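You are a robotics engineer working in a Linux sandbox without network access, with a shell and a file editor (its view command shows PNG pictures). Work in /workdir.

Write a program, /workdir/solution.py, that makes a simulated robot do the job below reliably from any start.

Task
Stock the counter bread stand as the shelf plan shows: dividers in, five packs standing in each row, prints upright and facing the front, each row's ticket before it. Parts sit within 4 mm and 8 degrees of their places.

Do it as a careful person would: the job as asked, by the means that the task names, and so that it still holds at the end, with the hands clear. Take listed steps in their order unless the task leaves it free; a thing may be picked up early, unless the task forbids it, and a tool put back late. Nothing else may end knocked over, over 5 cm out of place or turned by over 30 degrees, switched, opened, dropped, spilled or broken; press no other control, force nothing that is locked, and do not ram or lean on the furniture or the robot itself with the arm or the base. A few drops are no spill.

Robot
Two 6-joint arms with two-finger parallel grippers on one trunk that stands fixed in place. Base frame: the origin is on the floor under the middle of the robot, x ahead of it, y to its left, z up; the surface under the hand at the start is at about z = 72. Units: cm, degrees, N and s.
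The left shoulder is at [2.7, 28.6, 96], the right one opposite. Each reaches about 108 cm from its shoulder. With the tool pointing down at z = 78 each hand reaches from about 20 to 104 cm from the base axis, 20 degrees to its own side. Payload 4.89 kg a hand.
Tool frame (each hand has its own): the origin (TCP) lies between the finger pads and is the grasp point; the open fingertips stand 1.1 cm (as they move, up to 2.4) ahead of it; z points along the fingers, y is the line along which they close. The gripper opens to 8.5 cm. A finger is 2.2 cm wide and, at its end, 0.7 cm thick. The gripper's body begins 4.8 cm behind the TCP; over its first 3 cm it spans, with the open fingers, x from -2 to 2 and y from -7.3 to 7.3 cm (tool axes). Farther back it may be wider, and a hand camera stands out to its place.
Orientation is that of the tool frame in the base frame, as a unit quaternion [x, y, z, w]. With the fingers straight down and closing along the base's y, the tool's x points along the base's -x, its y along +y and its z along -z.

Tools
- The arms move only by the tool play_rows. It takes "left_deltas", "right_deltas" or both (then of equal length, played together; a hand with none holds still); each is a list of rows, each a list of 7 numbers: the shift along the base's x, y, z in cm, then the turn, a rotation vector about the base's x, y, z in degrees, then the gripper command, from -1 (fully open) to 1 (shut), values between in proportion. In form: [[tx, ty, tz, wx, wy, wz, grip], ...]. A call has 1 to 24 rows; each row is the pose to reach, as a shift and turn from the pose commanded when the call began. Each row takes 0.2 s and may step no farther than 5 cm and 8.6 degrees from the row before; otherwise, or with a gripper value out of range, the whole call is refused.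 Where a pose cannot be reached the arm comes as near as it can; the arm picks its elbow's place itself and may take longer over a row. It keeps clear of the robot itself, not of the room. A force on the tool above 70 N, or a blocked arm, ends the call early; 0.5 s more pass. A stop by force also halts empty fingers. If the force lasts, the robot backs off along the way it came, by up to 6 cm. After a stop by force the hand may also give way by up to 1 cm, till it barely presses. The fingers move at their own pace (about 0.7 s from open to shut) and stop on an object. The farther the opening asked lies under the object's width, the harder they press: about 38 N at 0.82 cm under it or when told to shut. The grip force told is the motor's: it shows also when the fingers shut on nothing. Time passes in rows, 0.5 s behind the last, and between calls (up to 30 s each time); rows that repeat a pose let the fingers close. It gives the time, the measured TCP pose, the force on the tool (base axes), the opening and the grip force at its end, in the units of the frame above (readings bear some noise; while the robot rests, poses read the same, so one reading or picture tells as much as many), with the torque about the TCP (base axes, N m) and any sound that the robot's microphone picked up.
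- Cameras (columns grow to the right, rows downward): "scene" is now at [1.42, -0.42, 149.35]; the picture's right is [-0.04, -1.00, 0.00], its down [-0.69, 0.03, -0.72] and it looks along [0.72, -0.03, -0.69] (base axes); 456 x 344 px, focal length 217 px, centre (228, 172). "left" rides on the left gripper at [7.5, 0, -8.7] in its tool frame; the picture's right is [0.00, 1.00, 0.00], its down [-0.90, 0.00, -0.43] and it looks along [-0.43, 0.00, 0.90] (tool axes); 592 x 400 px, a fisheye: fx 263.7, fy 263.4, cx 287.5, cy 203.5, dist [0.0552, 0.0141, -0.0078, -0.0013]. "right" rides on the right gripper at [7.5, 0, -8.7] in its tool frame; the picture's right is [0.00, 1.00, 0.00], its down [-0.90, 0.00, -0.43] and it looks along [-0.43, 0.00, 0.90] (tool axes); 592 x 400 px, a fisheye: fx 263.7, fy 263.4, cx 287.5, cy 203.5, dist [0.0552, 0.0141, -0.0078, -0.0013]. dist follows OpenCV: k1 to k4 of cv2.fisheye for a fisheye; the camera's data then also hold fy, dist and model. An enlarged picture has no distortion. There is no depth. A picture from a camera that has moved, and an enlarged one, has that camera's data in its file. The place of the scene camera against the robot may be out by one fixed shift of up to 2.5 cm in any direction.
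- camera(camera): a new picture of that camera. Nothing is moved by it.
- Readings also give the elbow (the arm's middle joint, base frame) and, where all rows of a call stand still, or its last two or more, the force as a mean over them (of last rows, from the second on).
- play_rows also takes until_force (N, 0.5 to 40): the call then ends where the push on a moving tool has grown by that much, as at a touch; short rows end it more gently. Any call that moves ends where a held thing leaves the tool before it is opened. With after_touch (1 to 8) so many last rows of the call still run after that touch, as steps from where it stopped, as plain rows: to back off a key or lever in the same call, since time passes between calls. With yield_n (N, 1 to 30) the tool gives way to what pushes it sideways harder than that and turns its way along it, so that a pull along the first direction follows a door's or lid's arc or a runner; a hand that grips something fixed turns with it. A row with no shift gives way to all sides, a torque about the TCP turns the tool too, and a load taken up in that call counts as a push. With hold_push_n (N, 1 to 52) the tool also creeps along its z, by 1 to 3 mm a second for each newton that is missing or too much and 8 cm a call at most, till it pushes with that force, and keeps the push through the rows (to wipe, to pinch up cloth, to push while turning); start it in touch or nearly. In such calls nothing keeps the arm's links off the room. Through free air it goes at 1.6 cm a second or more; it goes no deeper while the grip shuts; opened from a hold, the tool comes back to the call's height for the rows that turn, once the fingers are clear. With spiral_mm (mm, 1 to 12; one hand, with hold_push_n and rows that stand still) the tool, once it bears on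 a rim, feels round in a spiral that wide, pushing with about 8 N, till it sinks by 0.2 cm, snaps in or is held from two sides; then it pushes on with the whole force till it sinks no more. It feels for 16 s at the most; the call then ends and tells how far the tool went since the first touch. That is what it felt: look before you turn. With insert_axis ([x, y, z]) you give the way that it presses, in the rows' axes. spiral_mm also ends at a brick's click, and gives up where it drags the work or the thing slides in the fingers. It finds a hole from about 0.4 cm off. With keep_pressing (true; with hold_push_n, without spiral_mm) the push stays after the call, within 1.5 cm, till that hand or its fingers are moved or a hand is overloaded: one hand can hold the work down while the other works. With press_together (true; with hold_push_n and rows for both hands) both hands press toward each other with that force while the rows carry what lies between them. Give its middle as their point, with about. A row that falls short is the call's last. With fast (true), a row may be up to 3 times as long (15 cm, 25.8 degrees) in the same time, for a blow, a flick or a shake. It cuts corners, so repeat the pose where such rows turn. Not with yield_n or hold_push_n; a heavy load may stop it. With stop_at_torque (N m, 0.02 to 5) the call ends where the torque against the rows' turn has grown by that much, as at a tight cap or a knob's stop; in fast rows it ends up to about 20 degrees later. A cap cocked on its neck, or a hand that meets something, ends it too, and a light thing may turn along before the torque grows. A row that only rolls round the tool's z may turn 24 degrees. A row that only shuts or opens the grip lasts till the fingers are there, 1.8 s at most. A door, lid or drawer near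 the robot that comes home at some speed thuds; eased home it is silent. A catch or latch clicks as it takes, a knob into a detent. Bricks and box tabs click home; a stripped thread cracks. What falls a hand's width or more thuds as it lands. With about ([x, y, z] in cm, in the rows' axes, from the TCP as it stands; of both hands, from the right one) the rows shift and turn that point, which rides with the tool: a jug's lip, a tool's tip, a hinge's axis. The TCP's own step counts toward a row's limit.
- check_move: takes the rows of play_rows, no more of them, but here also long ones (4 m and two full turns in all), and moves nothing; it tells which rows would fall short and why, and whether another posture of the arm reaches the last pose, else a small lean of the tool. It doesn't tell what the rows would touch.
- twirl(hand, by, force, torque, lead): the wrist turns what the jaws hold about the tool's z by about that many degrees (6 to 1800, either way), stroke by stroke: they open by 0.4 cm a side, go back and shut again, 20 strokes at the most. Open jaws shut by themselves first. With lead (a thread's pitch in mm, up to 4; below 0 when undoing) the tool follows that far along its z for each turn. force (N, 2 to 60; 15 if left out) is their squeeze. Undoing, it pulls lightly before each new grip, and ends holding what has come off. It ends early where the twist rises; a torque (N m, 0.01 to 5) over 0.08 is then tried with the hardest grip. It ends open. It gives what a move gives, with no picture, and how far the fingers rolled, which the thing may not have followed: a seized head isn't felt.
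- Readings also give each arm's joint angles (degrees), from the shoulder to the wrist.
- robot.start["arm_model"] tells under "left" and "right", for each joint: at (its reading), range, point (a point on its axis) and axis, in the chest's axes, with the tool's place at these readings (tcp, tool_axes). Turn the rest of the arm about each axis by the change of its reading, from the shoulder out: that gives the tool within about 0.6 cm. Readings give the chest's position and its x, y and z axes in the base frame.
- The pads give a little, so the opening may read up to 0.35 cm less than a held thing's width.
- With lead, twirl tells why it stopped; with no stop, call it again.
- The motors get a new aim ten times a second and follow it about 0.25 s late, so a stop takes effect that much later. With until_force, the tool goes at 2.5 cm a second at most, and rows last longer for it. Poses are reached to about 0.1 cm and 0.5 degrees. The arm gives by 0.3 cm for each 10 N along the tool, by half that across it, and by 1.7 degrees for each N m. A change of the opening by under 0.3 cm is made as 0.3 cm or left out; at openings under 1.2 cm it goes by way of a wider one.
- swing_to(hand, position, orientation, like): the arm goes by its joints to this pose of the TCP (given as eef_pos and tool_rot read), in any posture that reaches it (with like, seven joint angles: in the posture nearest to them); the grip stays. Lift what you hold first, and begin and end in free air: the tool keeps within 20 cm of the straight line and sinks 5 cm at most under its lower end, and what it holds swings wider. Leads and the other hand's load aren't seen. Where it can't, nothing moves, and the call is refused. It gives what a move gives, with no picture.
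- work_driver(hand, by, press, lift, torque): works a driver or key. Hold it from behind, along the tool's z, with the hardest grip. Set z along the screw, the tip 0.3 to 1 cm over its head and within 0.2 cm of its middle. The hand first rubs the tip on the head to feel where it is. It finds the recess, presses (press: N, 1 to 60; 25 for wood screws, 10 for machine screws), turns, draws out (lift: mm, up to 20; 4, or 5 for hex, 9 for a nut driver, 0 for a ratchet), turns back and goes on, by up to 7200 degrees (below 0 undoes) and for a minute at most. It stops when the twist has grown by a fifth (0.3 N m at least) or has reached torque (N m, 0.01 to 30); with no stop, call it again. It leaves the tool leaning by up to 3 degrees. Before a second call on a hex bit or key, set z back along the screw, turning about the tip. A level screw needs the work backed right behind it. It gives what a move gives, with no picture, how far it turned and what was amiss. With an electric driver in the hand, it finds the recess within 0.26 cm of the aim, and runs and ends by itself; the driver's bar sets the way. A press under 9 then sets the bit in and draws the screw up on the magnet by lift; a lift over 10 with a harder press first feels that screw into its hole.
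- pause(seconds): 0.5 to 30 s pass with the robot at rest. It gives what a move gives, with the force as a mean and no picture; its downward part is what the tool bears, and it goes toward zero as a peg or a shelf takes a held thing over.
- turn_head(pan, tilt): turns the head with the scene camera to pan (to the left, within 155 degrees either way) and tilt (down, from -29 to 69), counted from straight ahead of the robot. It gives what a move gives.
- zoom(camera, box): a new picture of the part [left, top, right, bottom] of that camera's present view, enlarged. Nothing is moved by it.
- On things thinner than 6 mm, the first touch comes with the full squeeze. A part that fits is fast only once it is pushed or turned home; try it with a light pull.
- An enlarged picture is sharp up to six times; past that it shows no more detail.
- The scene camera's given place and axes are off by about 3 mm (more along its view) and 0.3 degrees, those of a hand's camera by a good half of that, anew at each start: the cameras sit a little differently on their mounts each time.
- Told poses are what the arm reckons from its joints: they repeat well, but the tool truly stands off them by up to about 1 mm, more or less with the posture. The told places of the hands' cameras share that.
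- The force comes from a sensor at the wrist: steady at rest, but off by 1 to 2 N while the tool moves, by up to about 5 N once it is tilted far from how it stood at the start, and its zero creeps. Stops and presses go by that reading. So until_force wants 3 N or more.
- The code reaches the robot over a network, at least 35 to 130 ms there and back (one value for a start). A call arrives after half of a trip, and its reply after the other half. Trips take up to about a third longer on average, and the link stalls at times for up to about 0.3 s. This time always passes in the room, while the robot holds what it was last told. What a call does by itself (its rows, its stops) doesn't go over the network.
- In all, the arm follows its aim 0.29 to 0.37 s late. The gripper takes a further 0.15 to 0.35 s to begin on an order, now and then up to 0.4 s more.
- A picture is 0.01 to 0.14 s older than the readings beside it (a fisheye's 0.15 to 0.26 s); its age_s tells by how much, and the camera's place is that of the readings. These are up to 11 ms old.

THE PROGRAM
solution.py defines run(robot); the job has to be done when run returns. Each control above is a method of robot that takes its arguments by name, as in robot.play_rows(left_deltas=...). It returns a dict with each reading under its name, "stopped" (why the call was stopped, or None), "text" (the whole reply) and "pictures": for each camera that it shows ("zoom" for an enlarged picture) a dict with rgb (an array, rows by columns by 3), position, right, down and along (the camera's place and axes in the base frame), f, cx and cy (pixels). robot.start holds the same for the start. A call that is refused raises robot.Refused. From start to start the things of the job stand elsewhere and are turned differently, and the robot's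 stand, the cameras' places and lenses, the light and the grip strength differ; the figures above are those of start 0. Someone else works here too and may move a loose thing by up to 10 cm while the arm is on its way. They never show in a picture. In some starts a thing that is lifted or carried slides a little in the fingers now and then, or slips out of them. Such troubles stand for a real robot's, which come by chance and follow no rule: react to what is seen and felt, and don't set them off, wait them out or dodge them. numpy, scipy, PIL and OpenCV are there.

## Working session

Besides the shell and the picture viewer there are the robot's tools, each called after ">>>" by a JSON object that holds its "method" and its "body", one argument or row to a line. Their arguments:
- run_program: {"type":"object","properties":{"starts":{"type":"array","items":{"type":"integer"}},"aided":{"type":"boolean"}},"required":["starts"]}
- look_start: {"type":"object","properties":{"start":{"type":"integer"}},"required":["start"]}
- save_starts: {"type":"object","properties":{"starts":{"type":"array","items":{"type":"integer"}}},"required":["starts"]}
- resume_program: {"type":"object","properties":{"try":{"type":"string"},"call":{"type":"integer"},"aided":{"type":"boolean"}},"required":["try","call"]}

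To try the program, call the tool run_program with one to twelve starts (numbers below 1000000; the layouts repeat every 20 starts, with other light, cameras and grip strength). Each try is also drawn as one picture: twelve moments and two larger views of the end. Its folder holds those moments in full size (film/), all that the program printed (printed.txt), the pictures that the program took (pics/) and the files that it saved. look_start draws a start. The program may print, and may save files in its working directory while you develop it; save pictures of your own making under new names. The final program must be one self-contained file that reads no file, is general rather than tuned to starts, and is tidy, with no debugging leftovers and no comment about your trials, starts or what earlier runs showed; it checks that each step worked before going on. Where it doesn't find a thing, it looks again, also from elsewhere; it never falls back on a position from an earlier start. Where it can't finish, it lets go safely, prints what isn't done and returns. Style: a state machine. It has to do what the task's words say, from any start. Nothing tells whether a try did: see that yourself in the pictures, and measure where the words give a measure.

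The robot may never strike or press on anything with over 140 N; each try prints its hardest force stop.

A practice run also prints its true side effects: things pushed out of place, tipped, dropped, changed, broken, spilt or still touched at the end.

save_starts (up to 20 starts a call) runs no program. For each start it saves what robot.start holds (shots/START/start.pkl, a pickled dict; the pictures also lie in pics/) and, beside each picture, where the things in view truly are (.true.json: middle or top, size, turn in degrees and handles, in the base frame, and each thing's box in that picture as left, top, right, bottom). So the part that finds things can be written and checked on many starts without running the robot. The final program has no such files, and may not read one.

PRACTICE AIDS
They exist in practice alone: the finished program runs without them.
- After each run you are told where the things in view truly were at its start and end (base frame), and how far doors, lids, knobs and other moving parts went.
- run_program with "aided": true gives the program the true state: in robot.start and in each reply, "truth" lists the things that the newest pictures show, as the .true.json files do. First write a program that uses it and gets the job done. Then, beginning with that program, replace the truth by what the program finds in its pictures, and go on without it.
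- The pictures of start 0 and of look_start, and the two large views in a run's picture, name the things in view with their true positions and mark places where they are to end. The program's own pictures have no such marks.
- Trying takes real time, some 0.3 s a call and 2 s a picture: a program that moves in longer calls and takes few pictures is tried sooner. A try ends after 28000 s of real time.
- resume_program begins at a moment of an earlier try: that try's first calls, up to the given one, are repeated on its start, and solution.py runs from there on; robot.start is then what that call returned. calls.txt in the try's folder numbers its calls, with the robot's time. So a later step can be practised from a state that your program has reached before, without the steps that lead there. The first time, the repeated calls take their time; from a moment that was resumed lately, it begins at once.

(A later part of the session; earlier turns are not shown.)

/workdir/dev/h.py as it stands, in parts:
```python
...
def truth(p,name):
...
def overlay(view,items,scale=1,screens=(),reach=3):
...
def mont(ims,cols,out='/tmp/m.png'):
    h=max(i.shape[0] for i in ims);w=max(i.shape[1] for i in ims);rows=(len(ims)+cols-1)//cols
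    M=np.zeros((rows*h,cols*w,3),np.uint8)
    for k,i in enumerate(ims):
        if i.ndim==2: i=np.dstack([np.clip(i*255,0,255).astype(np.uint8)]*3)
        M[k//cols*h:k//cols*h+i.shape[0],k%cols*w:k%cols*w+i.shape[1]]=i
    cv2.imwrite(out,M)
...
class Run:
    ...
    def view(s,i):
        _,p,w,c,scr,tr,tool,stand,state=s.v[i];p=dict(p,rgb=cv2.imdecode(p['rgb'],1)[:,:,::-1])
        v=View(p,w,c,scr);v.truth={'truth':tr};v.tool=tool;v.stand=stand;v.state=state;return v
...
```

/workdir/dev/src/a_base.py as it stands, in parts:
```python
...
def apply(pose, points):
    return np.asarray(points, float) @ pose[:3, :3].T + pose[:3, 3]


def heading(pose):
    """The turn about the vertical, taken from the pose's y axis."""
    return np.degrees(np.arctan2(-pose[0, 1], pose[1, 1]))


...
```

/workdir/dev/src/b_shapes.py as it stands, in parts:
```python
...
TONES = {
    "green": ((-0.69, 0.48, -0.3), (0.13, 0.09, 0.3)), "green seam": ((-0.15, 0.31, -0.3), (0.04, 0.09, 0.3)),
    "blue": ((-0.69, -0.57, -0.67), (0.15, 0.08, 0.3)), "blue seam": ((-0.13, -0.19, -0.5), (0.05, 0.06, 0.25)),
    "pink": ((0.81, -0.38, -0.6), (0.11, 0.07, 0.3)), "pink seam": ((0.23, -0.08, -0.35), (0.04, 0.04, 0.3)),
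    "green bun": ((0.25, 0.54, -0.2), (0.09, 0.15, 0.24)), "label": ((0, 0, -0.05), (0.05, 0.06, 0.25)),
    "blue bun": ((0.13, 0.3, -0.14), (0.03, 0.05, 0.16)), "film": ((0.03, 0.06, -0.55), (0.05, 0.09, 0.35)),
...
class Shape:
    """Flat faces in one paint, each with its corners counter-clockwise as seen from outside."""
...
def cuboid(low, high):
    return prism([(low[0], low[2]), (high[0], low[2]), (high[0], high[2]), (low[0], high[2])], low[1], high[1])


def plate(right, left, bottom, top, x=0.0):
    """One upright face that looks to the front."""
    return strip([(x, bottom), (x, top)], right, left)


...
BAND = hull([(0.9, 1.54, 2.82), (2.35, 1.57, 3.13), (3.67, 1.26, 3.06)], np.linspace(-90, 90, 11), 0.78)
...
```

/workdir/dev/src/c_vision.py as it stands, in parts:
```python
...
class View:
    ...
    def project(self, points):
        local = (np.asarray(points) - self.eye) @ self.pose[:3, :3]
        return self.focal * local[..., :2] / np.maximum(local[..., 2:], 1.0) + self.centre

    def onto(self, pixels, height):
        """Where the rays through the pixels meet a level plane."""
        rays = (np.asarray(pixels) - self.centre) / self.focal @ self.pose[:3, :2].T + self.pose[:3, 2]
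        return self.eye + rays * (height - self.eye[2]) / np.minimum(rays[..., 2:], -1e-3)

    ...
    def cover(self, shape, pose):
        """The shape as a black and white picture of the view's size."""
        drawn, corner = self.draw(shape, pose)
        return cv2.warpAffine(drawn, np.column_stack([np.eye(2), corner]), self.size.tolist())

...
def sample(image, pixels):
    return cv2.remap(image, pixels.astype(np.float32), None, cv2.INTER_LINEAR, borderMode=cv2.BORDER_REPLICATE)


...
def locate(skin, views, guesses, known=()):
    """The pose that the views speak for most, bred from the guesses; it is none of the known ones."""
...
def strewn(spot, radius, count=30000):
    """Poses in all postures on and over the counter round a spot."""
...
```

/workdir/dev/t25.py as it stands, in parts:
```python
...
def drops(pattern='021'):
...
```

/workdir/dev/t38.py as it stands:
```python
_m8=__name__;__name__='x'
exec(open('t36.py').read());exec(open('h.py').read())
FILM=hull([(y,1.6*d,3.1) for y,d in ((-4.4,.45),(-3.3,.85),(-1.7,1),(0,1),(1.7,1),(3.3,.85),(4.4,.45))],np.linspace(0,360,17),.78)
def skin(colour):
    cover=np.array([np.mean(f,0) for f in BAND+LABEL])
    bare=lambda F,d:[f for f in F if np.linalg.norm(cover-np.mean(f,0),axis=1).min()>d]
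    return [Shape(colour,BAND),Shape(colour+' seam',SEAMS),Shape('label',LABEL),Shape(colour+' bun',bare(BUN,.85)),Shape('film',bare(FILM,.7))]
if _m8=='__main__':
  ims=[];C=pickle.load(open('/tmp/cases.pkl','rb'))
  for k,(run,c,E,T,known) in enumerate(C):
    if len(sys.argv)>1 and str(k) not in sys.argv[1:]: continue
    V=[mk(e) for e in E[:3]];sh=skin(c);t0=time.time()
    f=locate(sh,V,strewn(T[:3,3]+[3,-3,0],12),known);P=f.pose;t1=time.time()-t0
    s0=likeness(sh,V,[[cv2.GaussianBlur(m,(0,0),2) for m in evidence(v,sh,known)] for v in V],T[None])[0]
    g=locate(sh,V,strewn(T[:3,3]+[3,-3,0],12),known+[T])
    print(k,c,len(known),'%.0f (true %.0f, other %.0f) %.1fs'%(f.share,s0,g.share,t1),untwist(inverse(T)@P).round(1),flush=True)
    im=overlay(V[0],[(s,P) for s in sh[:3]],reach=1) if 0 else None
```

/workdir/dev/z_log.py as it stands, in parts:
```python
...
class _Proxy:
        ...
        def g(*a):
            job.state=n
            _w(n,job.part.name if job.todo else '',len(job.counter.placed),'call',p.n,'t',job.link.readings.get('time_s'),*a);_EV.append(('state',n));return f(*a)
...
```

>>> {"method": "run_program", "body": {
  "starts": [2,5,6,7,8,9,12,14],
  "aided": true
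}}

```text
start 2: the program ran to its end; ended at 275 s after 135 calls; force stops 0; side effects: none; picture: runs/026_start2/film.png
truly, at the start (base frame, cm): counter bread stand middle [71.9, 0.8, 76.0], turned -93.0 degrees; row divider middle [71.8, -44.5, 75.3], turned -78.0 degrees; row divider middle [72.5, -48.0, 75.3], turned -78.0 degrees; fresh soft roll pack middle [59.1, -28.6, 75.7], turned -96.0 degrees; fresh soft roll pack middle [64.3, -29.1, 75.7], turned -95.0 degrees; fresh soft roll pack middle [69.5, -29.5, 75.7], turned -95.0 degrees; fresh soft roll pack middle [74.6, -30.0, 75.7], turned -96.0 degrees; fresh soft roll pack middle [79.7, -30.4, 75.7], turned -96.0 degrees; soft roll ticket middle [89.2, -46.0, 75.0], turned -92.0 degrees; fresh milk roll pack middle [73.2, 46.4, 75.7], turned -102.0 degrees; fresh milk roll pack middle [78.3, 45.4, 75.7], turned -102.0 degrees; fresh milk roll pack middle [83.4, 44.3, 75.7], turned -102.0 degrees; fresh milk roll pack middle [88.5, 43.3, 75.7], turned -102.0 degrees; fresh milk roll pack middle [93.5, 42.3, 75.7], turned -103.0 degrees; milk roll ticket middle [89.7, -30.8, 75.0], turned -92.0 degrees; fresh bean roll pack middle [70.7, 34.2, 75.7], turned -102.0 degrees
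truly, at the end (base frame, cm): counter bread stand middle [71.9, 0.8, 76.0], turned -93.0 degrees; row divider middle [71.7, -44.1, 75.3], turned -79.0 degrees; row divider middle [74.2, -47.3, 75.3], turned -79.0 degrees; fresh soft roll pack middle [59.1, -28.6, 75.7], turned -96.0 degrees; fresh soft roll pack middle [64.3, -29.1, 75.7], turned -95.0 degrees; fresh soft roll pack middle [69.5, -29.5, 75.7], turned -95.0 degrees; fresh soft roll pack middle [74.6, -30.0, 75.7], turned -96.0 degrees; fresh soft roll pack middle [79.7, -30.4, 75.7], turned -96.0 degrees; soft roll ticket middle [85.5, -38.6, 72.6], turned -92.0 degrees; fresh milk roll pack middle [73.2, 46.4, 75.7], turned -102.0 degrees; fresh milk roll pack middle [78.3, 45.4, 75.7], turned -102.0 degrees; fresh milk roll pack middle [83.4, 44.3, 75.7], turned -102.0 degrees; fresh milk roll pack middle [88.5, 43.3, 75.7], turned -102.0 degrees; fresh milk roll pack middle [93.5, 42.3, 75.7], turned -103.0 degrees; milk roll ticket middle [77.2, -12.1, 74.6], turned -3.0 degrees; fresh bean roll pack middle [70.7, 34.2, 75.7], turned -102.0 degrees
The stand is stocked.

start 5: the program ran to its end; ended at 235 s after 121 calls; force stops 0; side effects: none; picture: runs/026_start5/film.png
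truly, at the start (base frame, cm): counter bread stand middle [69.8, -16.0, 76.0], turned -89.0 degrees; row divider middle [68.3, -59.9, 75.3], turned -97.0 degrees; row divider middle [67.8, -63.5, 75.3], turned -97.0 degrees; fresh soft roll pack middle [57.2, -45.5, 75.7], turned -89.0 degrees; fresh soft roll pack middle [62.4, -45.4, 75.7], turned -89.0 degrees; fresh soft roll pack middle [67.6, -45.3, 75.7], turned -89.0 degrees; fresh soft roll pack middle [72.8, -45.2, 75.7], turned -89.0 degrees; fresh soft roll pack middle [77.9, -45.1, 75.7], turned -90.0 degrees; soft roll ticket middle [91.4, -56.3, 75.0], turned -117.0 degrees; fresh milk roll pack middle [58.0, 25.9, 75.7], turned -67.0 degrees; fresh milk roll pack middle [62.8, 28.0, 75.7], turned -67.0 degrees; fresh milk roll pack middle [67.6, 30.0, 75.7], turned -67.0 degrees; fresh milk roll pack middle [72.4, 32.1, 75.7], turned -67.0 degrees; fresh milk roll pack middle [77.1, 34.1, 75.7], turned -68.0 degrees; milk roll ticket middle [98.3, -42.8, 75.0], turned -117.0 degrees; fresh bean roll pack middle [62.9, 14.4, 75.7], turned -67.0 degrees
truly, at the end (base frame, cm): counter bread stand middle [69.8, -16.0, 76.0], turned -89.0 degrees; row divider middle [70.0, -37.1, 73.7], turned 91.0 degrees; row divider middle [65.6, -54.5, 72.1], turned 91.0 degrees; fresh soft roll pack middle [57.2, -45.5, 75.7], turned -89.0 degrees; fresh soft roll pack middle [62.4, -45.4, 75.7], turned -90.0 degrees; fresh soft roll pack middle [67.6, -45.3, 75.7], turned -90.0 degrees; fresh soft roll pack middle [72.9, -45.0, 75.7], turned -90.0 degrees; fresh soft roll pack middle [77.9, -45.3, 75.7], turned -89.0 degrees; soft roll ticket middle [85.5, -50.8, 72.2], turned -113.0 degrees; fresh milk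 roll pack middle [58.0, 25.9, 75.7], turned -67.0 degrees; fresh milk roll pack middle [62.8, 28.0, 75.7], turned -67.0 degrees; fresh milk roll pack middle [67.6, 30.0, 75.7], turned -67.0 degrees; fresh milk roll pack middle [72.4, 32.1, 75.7], turned -67.0 degrees; fresh milk roll pack middle [77.1, 34.1, 75.7], turned -68.0 degrees; milk roll ticket middle [86.9, -38.1, 72.2], turned -112.0 degrees; fresh bean roll pack middle [62.9, 14.4, 75.7], turned -67.0 degrees
The stand is stocked.

start 6: the program ran to its end; ended at 232 s after 119 calls; force stops 0; side effects: none; picture: runs/026_start6/film.png
truly, at the start (base frame, cm): counter bread stand middle [72.2, -11.1, 76.0], turned -88.0 degrees; row divider middle [73.4, -54.4, 75.3], turned -71.0 degrees; row divider middle [74.6, -57.8, 75.3], turned -71.0 degrees; fresh soft roll pack middle [63.5, -38.8, 75.7], turned -90.0 degrees; fresh soft roll pack middle [68.7, -38.8, 75.7], turned -90.0 degrees; fresh soft roll pack middle [73.9, -38.8, 75.7], turned -90.0 degrees; fresh soft roll pack middle [79.1, -38.8, 75.7], turned -90.0 degrees; fresh soft roll pack middle [84.2, -38.8, 75.7], turned -91.0 degrees; soft roll ticket middle [92.9, -40.6, 75.0], turned -83.0 degrees; fresh milk roll pack middle [76.3, 36.0, 75.7], turned -102.0 degrees; fresh milk roll pack middle [81.4, 35.0, 75.7], turned -102.0 degrees; fresh milk roll pack middle [86.5, 34.0, 75.7], turned -101.0 degrees; fresh milk roll pack middle [91.6, 32.9, 75.7], turned -102.0 degrees; fresh milk roll pack middle [96.6, 32.0, 75.7], turned -102.0 degrees; milk roll ticket middle [91.1, -25.5, 75.0], turned -83.0 degrees; fresh bean roll pack middle [73.8, 23.7, 75.7], turned -102.0 degrees
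truly, at the end (base frame, cm): counter bread stand middle [72.2, -11.1, 76.0], turned -88.0 degrees; row divider middle [73.3, -47.9, 72.1], turned -90.0 degrees; row divider middle [74.9, -58.5, 75.3], turned -71.0 degrees; fresh soft roll pack middle [63.5, -38.8, 75.7], turned -91.0 degrees; fresh soft roll pack middle [68.7, -38.8, 75.7], turned -90.0 degrees; fresh soft roll pack middle [73.9, -38.8, 75.7], turned -90.0 degrees; fresh soft roll pack middle [79.1, -38.7, 75.7], turned -91.0 degrees; fresh soft roll pack middle [84.2, -38.8, 75.7], turned -91.0 degrees; soft roll ticket middle [88.2, -35.5, 72.7], turned -90.0 degrees; fresh milk roll pack middle [76.3, 36.0, 75.7], turned -102.0 degrees; fresh milk roll pack middle [81.4, 35.0, 75.7], turned -102.0 degrees; fresh milk roll pack middle [86.5, 34.0, 75.7], turned -101.0 degrees; fresh milk roll pack middle [91.6, 32.9, 75.7], turned -102.0 degrees; fresh milk roll pack middle [96.6, 32.0, 75.7], turned -102.0 degrees; milk roll ticket middle [77.0, -25.8, 74.6], turned -129.0 degrees; fresh bean roll pack middle [73.8, 23.7, 75.7], turned -102.0 degrees
The stand is stocked.

start 7: the program ran to its end; ended at 240 s after 118 calls; force stops 0; side effects: none; picture: runs/026_start7/film.png
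truly, at the start (base frame, cm): counter bread stand middle [70.8, -8.8, 76.0], turned -93.0 degrees; row divider middle [68.4, -53.5, 75.3], turned -70.0 degrees; row divider middle [69.6, -56.9, 75.3], turned -70.0 degrees; fresh soft roll pack middle [59.9, -40.7, 75.7], turned -88.0 degrees; fresh soft roll pack middle [65.1, -40.4, 75.7], turned -87.0 degrees; fresh soft roll pack middle [70.3, -40.1, 75.7], turned -87.0 degrees; fresh soft roll pack middle [75.5, -39.9, 75.7], turned -88.0 degrees; fresh soft roll pack middle [80.6, -39.6, 75.7], turned -88.0 degrees; soft roll ticket middle [88.4, -49.8, 75.0], turned -86.0 degrees; fresh milk roll pack middle [64.6, 37.5, 75.7], turned -98.0 degrees; fresh milk roll pack middle [69.7, 36.8, 75.7], turned -98.0 degrees; fresh milk roll pack middle [74.9, 36.1, 75.7], turned -98.0 degrees; fresh milk roll pack middle [80.0, 35.4, 75.7], turned -98.0 degrees; fresh milk roll pack middle [85.1, 34.8, 75.7], turned -99.0 degrees; milk roll ticket middle [87.3, -34.6, 75.0], turned -86.0 degrees; fresh bean roll pack middle [62.9, 25.1, 75.7], turned -98.0 degrees
truly, at the end (base frame, cm): counter bread stand middle [70.8, -8.8, 76.0], turned -93.0 degrees; row divider middle [71.6, -49.0, 72.1], turned 93.0 degrees; row divider middle [71.4, -56.8, 75.3], turned -73.0 degrees; fresh soft roll pack middle [59.9, -40.7, 75.7], turned -87.0 degrees; fresh soft roll pack middle [65.2, -40.1, 75.7], turned -88.0 degrees; fresh soft roll pack middle [70.3, -40.0, 75.7], turned -86.0 degrees; fresh soft roll pack middle [75.5, -39.8, 75.7], turned -86.0 degrees; fresh soft roll pack middle [80.6, -39.6, 75.7], turned -88.0 degrees; soft roll ticket middle [78.9, -36.1, 76.6], turned -96.0 degrees; fresh milk roll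 pack middle [64.6, 37.5, 75.7], turned -98.0 degrees; fresh milk roll pack middle [69.7, 36.8, 75.7], turned -98.0 degrees; fresh milk roll pack middle [74.9, 36.1, 75.7], turned -98.0 degrees; fresh milk roll pack middle [80.0, 35.4, 75.7], turned -98.0 degrees; fresh milk roll pack middle [85.1, 34.8, 75.7], turned -99.0 degrees; milk roll ticket middle [87.3, -34.5, 75.0], turned -86.0 degrees; fresh bean roll pack middle [62.9, 25.1, 75.7], turned -98.0 degrees
The stand is stocked.

start 8: the program ran to its end; ended at 225 s after 118 calls; force stops 0; side effects: none; picture: runs/026_start8/film.png
truly, at the start (base frame, cm): counter bread stand middle [71.2, 1.5, 76.0], turned -87.0 degrees; row divider middle [72.1, -42.3, 75.3], turned -95.0 degrees; row divider middle [71.8, -45.8, 75.3], turned -95.0 degrees; fresh soft roll pack middle [59.4, -28.4, 75.7], turned -98.0 degrees; fresh soft roll pack middle [64.5, -29.0, 75.7], turned -97.0 degrees; fresh soft roll pack middle [69.7, -29.7, 75.7], turned -97.0 degrees; fresh soft roll pack middle [74.8, -30.3, 75.7], turned -98.0 degrees; fresh soft roll pack middle [79.9, -30.9, 75.7], turned -98.0 degrees; soft roll ticket middle [90.6, -35.7, 75.0], turned -89.0 degrees; fresh milk roll pack middle [62.7, 42.6, 75.7], turned -72.0 degrees; fresh milk roll pack middle [67.6, 44.2, 75.7], turned -72.0 degrees; fresh milk roll pack middle [72.5, 45.8, 75.7], turned -72.0 degrees; fresh milk roll pack middle [77.5, 47.5, 75.7], turned -72.0 degrees; fresh milk roll pack middle [82.3, 49.1, 75.7], turned -72.0 degrees; milk roll ticket middle [90.2, -20.5, 75.0], turned -89.0 degrees; fresh bean roll pack middle [66.6, 30.7, 75.7], turned -72.0 degrees
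truly, at the end (base frame, cm): counter bread stand middle [71.2, 1.5, 76.0], turned -87.0 degrees; row divider middle [73.3, -42.4, 75.3], turned -95.0 degrees; row divider middle [71.6, -45.9, 75.3], turned -95.0 degrees; fresh soft roll pack middle [59.4, -28.4, 75.7], turned -98.0 degrees; fresh soft roll pack middle [64.5, -29.0, 75.7], turned -97.0 degrees; fresh soft roll pack middle [69.7, -29.7, 75.7], turned -97.0 degrees; fresh soft roll pack middle [74.8, -30.3, 75.7], turned -98.0 degrees; fresh soft roll pack middle [79.9, -31.0, 75.7], turned -97.0 degrees; soft roll ticket middle [83.5, -31.6, 73.6], turned -97.0 degrees; fresh milk roll pack middle [62.7, 42.6, 75.7], turned -72.0 degrees; fresh milk roll pack middle [67.6, 44.2, 75.7], turned -72.0 degrees; fresh milk roll pack middle [72.5, 45.8, 75.7], turned -72.0 degrees; fresh milk roll pack middle [77.5, 47.5, 75.7], turned -72.0 degrees; fresh milk roll pack middle [82.3, 49.1, 75.7], turned -72.0 degrees; milk roll ticket middle [75.2, -13.5, 74.6], turned -103.0 degrees; fresh bean roll pack middle [66.6, 30.7, 75.7], turned -72.0 degrees
The stand is stocked.

start 9: the program ran to its end; ended at 234 s after 119 calls; force stops 0; side effects: none; picture: runs/026_start9/film.png
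truly, at the start (base frame, cm): counter bread stand middle [71.9, -9.7, 76.0], turned -97.0 degrees; row divider middle [64.6, -49.4, 75.3], turned -100.0 degrees; row divider middle [63.9, -52.9, 75.3], turned -100.0 degrees; fresh soft roll pack middle [52.5, -39.0, 75.7], turned -91.0 degrees; fresh soft roll pack middle [57.7, -39.1, 75.7], turned -91.0 degrees; fresh soft roll pack middle [62.9, -39.2, 75.7], turned -91.0 degrees; fresh soft roll pack middle [68.1, -39.2, 75.7], turned -91.0 degrees; fresh soft roll pack middle [73.2, -39.3, 75.7], turned -92.0 degrees; soft roll ticket middle [92.3, -51.2, 75.0], turned -71.0 degrees; fresh milk roll pack middle [63.7, 32.5, 75.7], turned -81.0 degrees; fresh milk roll pack middle [68.8, 33.3, 75.7], turned -81.0 degrees; fresh milk roll pack middle [73.9, 34.1, 75.7], turned -81.0 degrees; fresh milk roll pack middle [79.1, 34.9, 75.7], turned -81.0 degrees; fresh milk roll pack middle [84.1, 35.8, 75.7], turned -82.0 degrees; milk roll ticket middle [87.3, -36.9, 75.0], turned -71.0 degrees; fresh bean roll pack middle [65.6, 20.1, 75.7], turned -81.0 degrees
truly, at the end (base frame, cm): counter bread stand middle [71.9, -9.7, 76.0], turned -97.0 degrees; row divider middle [71.0, -34.0, 79.3], turned -43.0 degrees; row divider middle [72.1, -41.3, 79.1], turned -95.0 degrees; fresh soft roll pack middle [52.5, -39.0, 75.7], turned -91.0 degrees; fresh soft roll pack middle [57.0, -39.1, 75.7], turned -90.0 degrees; fresh soft roll pack middle [63.0, -39.1, 75.7], turned -92.0 degrees; fresh soft roll pack middle [68.1, -39.2, 75.7], turned -91.0 degrees; fresh soft roll pack middle [73.2, -39.2, 75.7], turned -92.0 degrees; soft roll ticket middle [86.4, -47.7, 72.2], turned -72.0 degrees; fresh milk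 roll pack middle [63.7, 32.5, 75.7], turned -81.0 degrees; fresh milk roll pack middle [68.8, 33.3, 75.7], turned -81.0 degrees; fresh milk roll pack middle [73.9, 34.1, 75.7], turned -81.0 degrees; fresh milk roll pack middle [79.1, 34.9, 75.7], turned -81.0 degrees; fresh milk roll pack middle [84.1, 35.8, 75.7], turned -82.0 degrees; milk roll ticket middle [87.2, -37.0, 75.0], turned -71.0 degrees; fresh bean roll pack middle [65.6, 20.1, 75.7], turned -81.0 degrees
The stand is stocked.

start 12: the program ran to its end; ended at 228 s after 118 calls; force stops 0; side effects: none; picture: runs/026_start12/film.png
truly, at the start (base frame, cm): counter bread stand middle [76.5, 1.0, 76.0], turned -90.0 degrees; row divider middle [71.3, -41.3, 75.3], turned -108.0 degrees; row divider middle [70.2, -44.8, 75.3], turned -108.0 degrees; fresh soft roll pack middle [58.0, -26.3, 75.7], turned -96.0 degrees; fresh soft roll pack middle [63.2, -26.9, 75.7], turned -96.0 degrees; fresh soft roll pack middle [68.4, -27.4, 75.7], turned -96.0 degrees; fresh soft roll pack middle [73.5, -27.9, 75.7], turned -96.0 degrees; fresh soft roll pack middle [78.6, -28.4, 75.7], turned -97.0 degrees; soft roll ticket middle [86.6, -42.1, 75.0], turned -96.0 degrees; fresh milk roll pack middle [65.0, 42.2, 75.7], turned -72.0 degrees; fresh milk roll pack middle [69.9, 43.8, 75.7], turned -72.0 degrees; fresh milk roll pack middle [74.9, 45.4, 75.7], turned -72.0 degrees; fresh milk roll pack middle [79.8, 47.1, 75.7], turned -72.0 degrees; fresh milk roll pack middle [84.6, 48.7, 75.7], turned -72.0 degrees; milk roll ticket middle [88.2, -27.0, 75.0], turned -96.0 degrees; fresh bean roll pack middle [68.9, 30.3, 75.7], turned -72.0 degrees
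truly, at the end (base frame, cm): counter bread stand middle [76.5, 1.0, 76.0], turned -90.0 degrees; row divider middle [72.5, -36.8, 72.4], turned -97.0 degrees; row divider middle [81.8, -29.7, 78.1], turned -6.0 degrees; fresh soft roll pack middle [58.0, -26.3, 75.7], turned -96.0 degrees; fresh soft roll pack middle [62.5, -26.8, 75.7], turned -95.0 degrees; fresh soft roll pack middle [68.4, -27.2, 75.7], turned -96.0 degrees; fresh soft roll pack middle [73.6, -27.7, 75.7], turned -96.0 degrees; fresh soft roll pack middle [78.7, -28.3, 75.7], turned -97.0 degrees; soft roll ticket middle [77.6, -24.8, 76.7], turned -103.0 degrees; fresh milk roll pack middle [65.0, 42.2, 75.7], turned -72.0 degrees; fresh milk roll pack middle [69.9, 43.8, 75.7], turned -72.0 degrees; fresh milk roll pack middle [74.9, 45.4, 75.7], turned -72.0 degrees; fresh milk roll pack middle [79.8, 47.1, 75.7], turned -72.0 degrees; fresh milk roll pack middle [84.6, 48.7, 75.7], turned -72.0 degrees; milk roll ticket middle [93.2, -27.6, 75.0], turned -110.0 degrees; fresh bean roll pack middle [68.9, 30.3, 75.7], turned -72.0 degrees
The stand is stocked.

start 14: the program ran to its end; ended at 233 s after 118 calls; force stops 0; side effects: none; picture: runs/026_start14/film.png
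truly, at the start (base frame, cm): counter bread stand middle [72.4, 1.0, 76.0], turned -95.0 degrees; row divider middle [73.6, -42.6, 75.3], turned -73.0 degrees; row divider middle [74.6, -46.0, 75.3], turned -73.0 degrees; fresh soft roll pack middle [60.9, -29.9, 75.7], turned -91.0 degrees; fresh soft roll pack middle [66.1, -29.9, 75.7], turned -91.0 degrees; fresh soft roll pack middle [71.3, -29.9, 75.7], turned -91.0 degrees; fresh soft roll pack middle [76.5, -29.9, 75.7], turned -91.0 degrees; fresh soft roll pack middle [81.6, -29.9, 75.7], turned -91.0 degrees; soft roll ticket middle [96.0, -43.8, 75.0], turned -99.0 degrees; fresh milk roll pack middle [74.5, 47.5, 75.7], turned -108.0 degrees; fresh milk roll pack middle [79.4, 46.0, 75.7], turned -108.0 degrees; fresh milk roll pack middle [84.4, 44.4, 75.7], turned -108.0 degrees; fresh milk roll pack middle [89.4, 42.8, 75.7], turned -108.0 degrees; fresh milk roll pack middle [94.2, 41.3, 75.7], turned -108.0 degrees; milk roll ticket middle [98.5, -28.8, 75.0], turned -99.0 degrees; fresh bean roll pack middle [70.7, 35.6, 75.7], turned -108.0 degrees
truly, at the end (base frame, cm): counter bread stand middle [72.4, 1.0, 76.0], turned -95.0 degrees; row divider middle [78.1, -28.6, 78.2], turned -25.0 degrees; row divider middle [75.2, -45.3, 75.3], turned -71.0 degrees; fresh soft roll pack middle [60.9, -29.8, 75.7], turned -91.0 degrees; fresh soft roll pack middle [66.1, -29.9, 75.7], turned -91.0 degrees; fresh soft roll pack middle [71.3, -29.9, 75.7], turned -91.0 degrees; fresh soft roll pack middle [75.5, -29.7, 75.7], turned -91.0 degrees; fresh soft roll pack middle [81.6, -29.9, 75.7], turned -91.0 degrees; soft roll ticket middle [86.8, -37.7, 72.2], turned -72.0 degrees; fresh milk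 roll pack middle [74.5, 47.5, 75.7], turned -108.0 degrees; fresh milk roll pack middle [79.4, 46.0, 75.7], turned -108.0 degrees; fresh milk roll pack middle [84.4, 44.4, 75.7], turned -108.0 degrees; fresh milk roll pack middle [89.4, 42.8, 75.7], turned -108.0 degrees; fresh milk roll pack middle [94.2, 41.3, 75.7], turned -108.0 degrees; milk roll ticket middle [98.5, -28.6, 75.0], turned -100.0 degrees; fresh bean roll pack middle [70.7, 35.6, 75.7], turned -108.0 degrees
The stand is stocked.
```

```bash
cd /workdir/dev && cat > t39.py <<'E'
_m9=__name__;__name__='x'
exec(open('t38.py').read())
def cases2():
    for run,R,name,idx,T in drops('026'):
        n='divider' if name[0]=='divider' else {'green':'soft','blue':'milk','pink':'bean'}[name[0]]+' roll ticket'
        before=[t['centre'] for t in R.v[idx[0]-1][5] if n in t['name']]
        tool=R.v[idx[0]-1][6]
        if T:
            if len(T)>1: j=int(np.argmin([np.linalg.norm(b-tool[:3,3]) for b in before]));T=[T[j],T[1-j]]
        yield run,R,name[0],idx,T
if _m9=='__main__':
    ims=[]
    for run,R,name,idx,T in cases2():
        V=[R.view(i) for i in idx[:3]];v=V[0]
        c=T[0][0] if T else v.onto(v.centre,75)
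        im=overlay(v,[]);s=300 if name=='divider' or not T else 170
        im=cv2.resize(cv2.getRectSubPix(im,(s,s),tuple(map(float,v.project(c)))),(190,190),interpolation=cv2.INTER_AREA)
        cv2.putText(im,f'{len(ims)} t{T[0][2] if T else ""}',(3,14),0,.5,(0,0,255),1);ims.append(im)
    mont([ims[5*a+b] for b in range(5) for a in range(8)],8)
E
python t39.py
```

```text
(no output)
```

View /tmp/m.png

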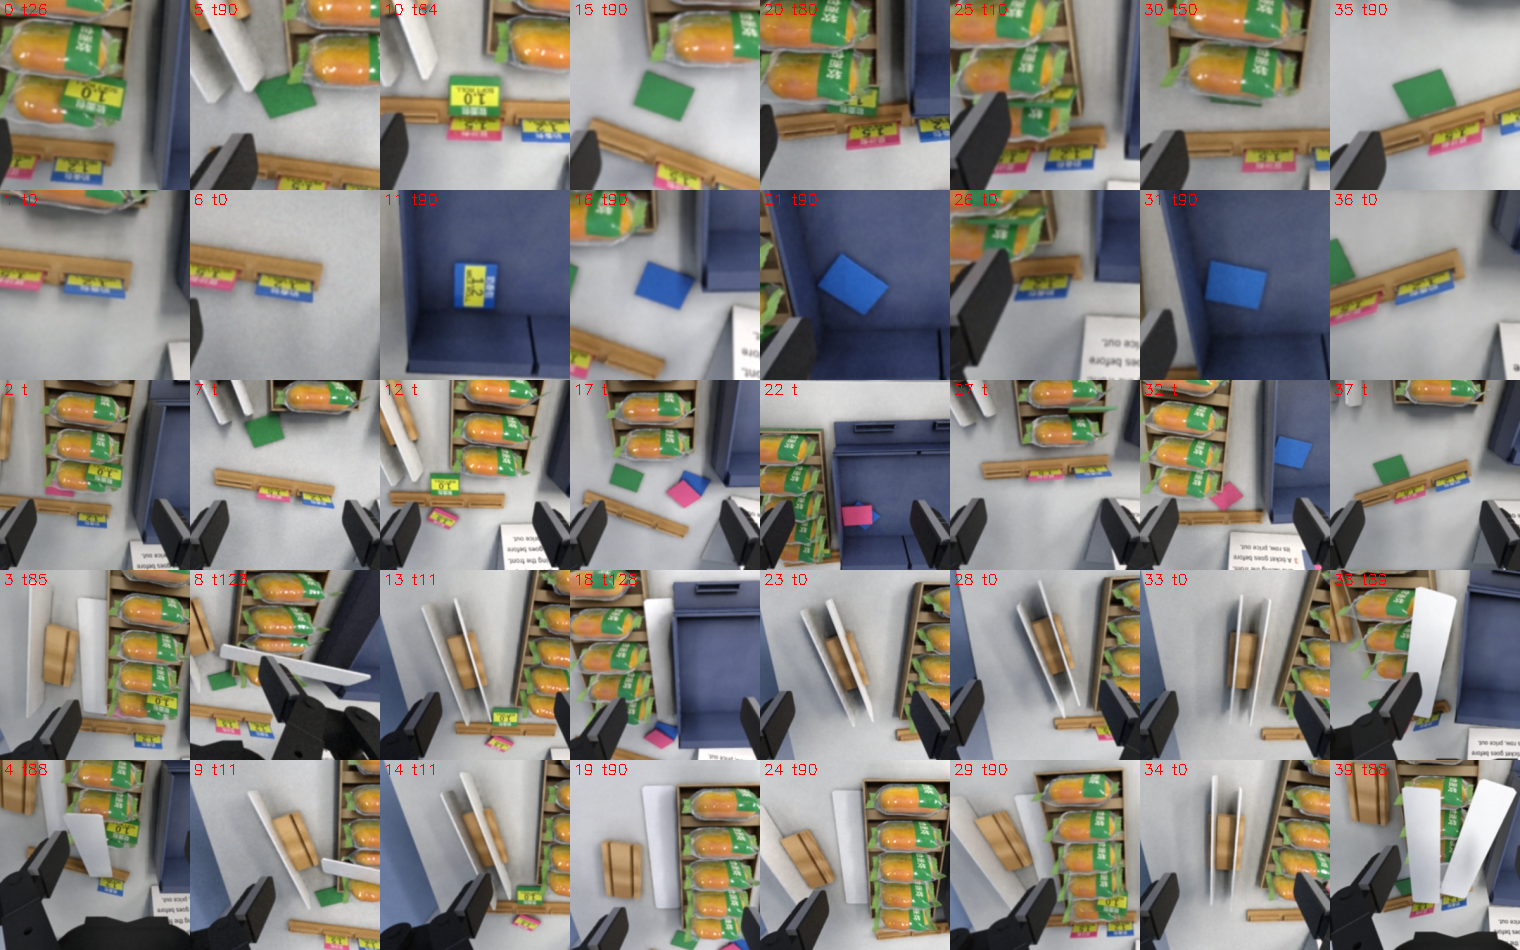

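```bash
cd /workdir/dev && cat > t40.py <<'E'
_m0=__name__;__name__='x'
exec(open('t39.py').read())
def tiles(x,ys,zs):
    F=[f for a,b in zip(ys,ys[1:]) for c,d in zip(zs,zs[1:]) for f in plate(a,b,c,d,x)]
    return F if x<0 else [f[::-1] for f in F]
def tskin(c):
    ys=np.linspace(-2.8,2.8,9)
    return [Shape(c,tiles(.2,ys,np.linspace(-2.2,2.2,7)),tiles(-.2,ys,(1.0,1.6,2.2)),tiles(-.2,ys,(-2.2,-1.8,-1.3)),*(cuboid((-.2,y,z),(.2,y+1.4,z+.01)) for y in ys[:-1:2] for z in(-2.2,2.2))),Shape('yellow',tiles(-.2,ys*.92,np.linspace(-1.3,1,4)))]
TONES['yellow']=((0,.9,-.15),(.05,.25,.35))
if _m0=='__main__':
  ims=[]
  for k,(run,R,name,idx,T) in enumerate(cases2()):
    if name=='divider': continue
    V=[R.view(i) for i in idx[:3]];sh=tskin(name);c=np.array(T[0][0] if T else V[0].onto(V[0].centre,75))
    if name=='green':
        for v in V:
            for t in truth(v.truth,NAMES['green']): v.colour[cv2.dilate(v.cover(Shape('g',BAND),t),np.ones((9,9)))>0]=.5
    f=locate(sh,V,strewn(c+[3,-3,0],12));P=f.pose;g=locate(sh,V,strewn(c+[3,-3,0],12),[P])
    tone=feat=np.log(sample(V[0].colour,V[0].project(apply(P,[(0,0,-1.7)]))[None])[0,0]+.05)
    print(k,name,'%.0f other %.0f'%(f.share,g.share),(P[:3,3]-c) if T else P[:3,3],'yaw %.0f tilt %.0f'%((heading(P)-T[0][1])%180-90 if T else 0,np.degrees(np.arccos(P[2,2]))),T[0][2] if T else '',np.array([tone[0]-tone[1],tone[1]-tone[2],tone[1]]),flush=True)
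E
python t40.py
```

```text
0 green 2 other 1 [ 1.05  1.87 -1.44] yaw 23 tilt 119 26 [ 0.   0.  -0.6]
1 blue 4 other 0 [-0.12  0.21  0.6 ] yaw -9 tilt 76 0 [ 0.    0.7  -0.02]
2 pink 34 other 0 [ 82.99 -33.28  72.19] yaw 0 tilt 57  [ 0.79 -0.35 -0.86]
5 green 55 other -0 [ 0.04 -0.02 -0.18] yaw -0 tilt 89 90 [-0.71  0.49 -0.33]
6 blue 8 other 0 [0.1  0.1  0.13] yaw 2 tilt 13 0 [ 0.02  0.72 -0.44]
7 pink 9 other 0 [ 97.18 -36.26  75.22] yaw 0 tilt 5  [ 0.21  0.81 -0.45]
10 green 48 other 0 [-0.06 -0.01  0.05] yaw -1 tilt 122 64 [-0.12  0.16  0.11]
11 blue 53 other 1 [-0.01 -0.14  0.05] yaw 1 tilt 94 90 [-0.09 -0.16 -0.07]
12 pink 44 other 0 [ 93.7  -39.75  72.78] yaw 0 tilt 85  [ 0.4  -0.06 -0.36]
15 green 44 other 0 [-0.01 -0.    0.26] yaw -0 tilt 88 90 [-0.58  0.4  -0.34]
16 blue 44 other 0 [-0.05  0.02  0.21] yaw 0 tilt 91 90 [-0.5  -0.57 -0.67]
17 pink 52 other 0 [ 89.01 -39.92  72.58] yaw 0 tilt 86  [ 0.81 -0.41 -0.68]
20 green 27 other 0 [0.15 0.16 0.17] yaw -4 tilt 98 80 [-0.02  0.4  -0.2 ]
21 blue 45 other 1 [-0.12  0.09  0.13] yaw -1 tilt 84 90 [-0.56 -0.55 -0.55]
22 pink 34 other -0 [ 76.39 -26.46  75.39] yaw 0 tilt 94  [ 0.88 -0.42 -0.87]
25 green 0 other 0 [25.13  9.99  2.2 ] yaw -63 tilt 83 10 [-0.01 -0.03 -1.53]
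26 blue 0 other 0 [16.68  8.97 -0.09] yaw 35 tilt 145 0 [0.02 0.01 0.2 ]
27 pink 13 other 0 [ 87.76 -42.09  75.22] yaw 0 tilt 1  [ 0.21  0.76 -0.49]
30 green 18 other 0 [ 0.16  0.17 -0.  ] yaw -1 tilt 136 50 [ 0.   0.  -0.6]
31 blue 47 other 2 [ 0.05  0.09 -0.12] yaw -2 tilt 85 90 [-0.55 -0.51 -0.57]
32 pink 51 other 0 [ 85.08 -24.25  72.13] yaw 0 tilt 90  [ 0.81 -0.37 -0.84]
35 green 46 other -0 [-0.03  0.01 -0.23] yaw -1 tilt 90 90 [-0.66  0.45 -0.31]
36 blue 3 other 0 [-0.09  0.23  0.74] yaw -51 tilt 85 0 [-0.02  0.39 -0.14]
37 pink 8 other 0 [ 89.44 -44.14  75.34] yaw 0 tilt 5  [ 0.32  0.63 -0.71]
```

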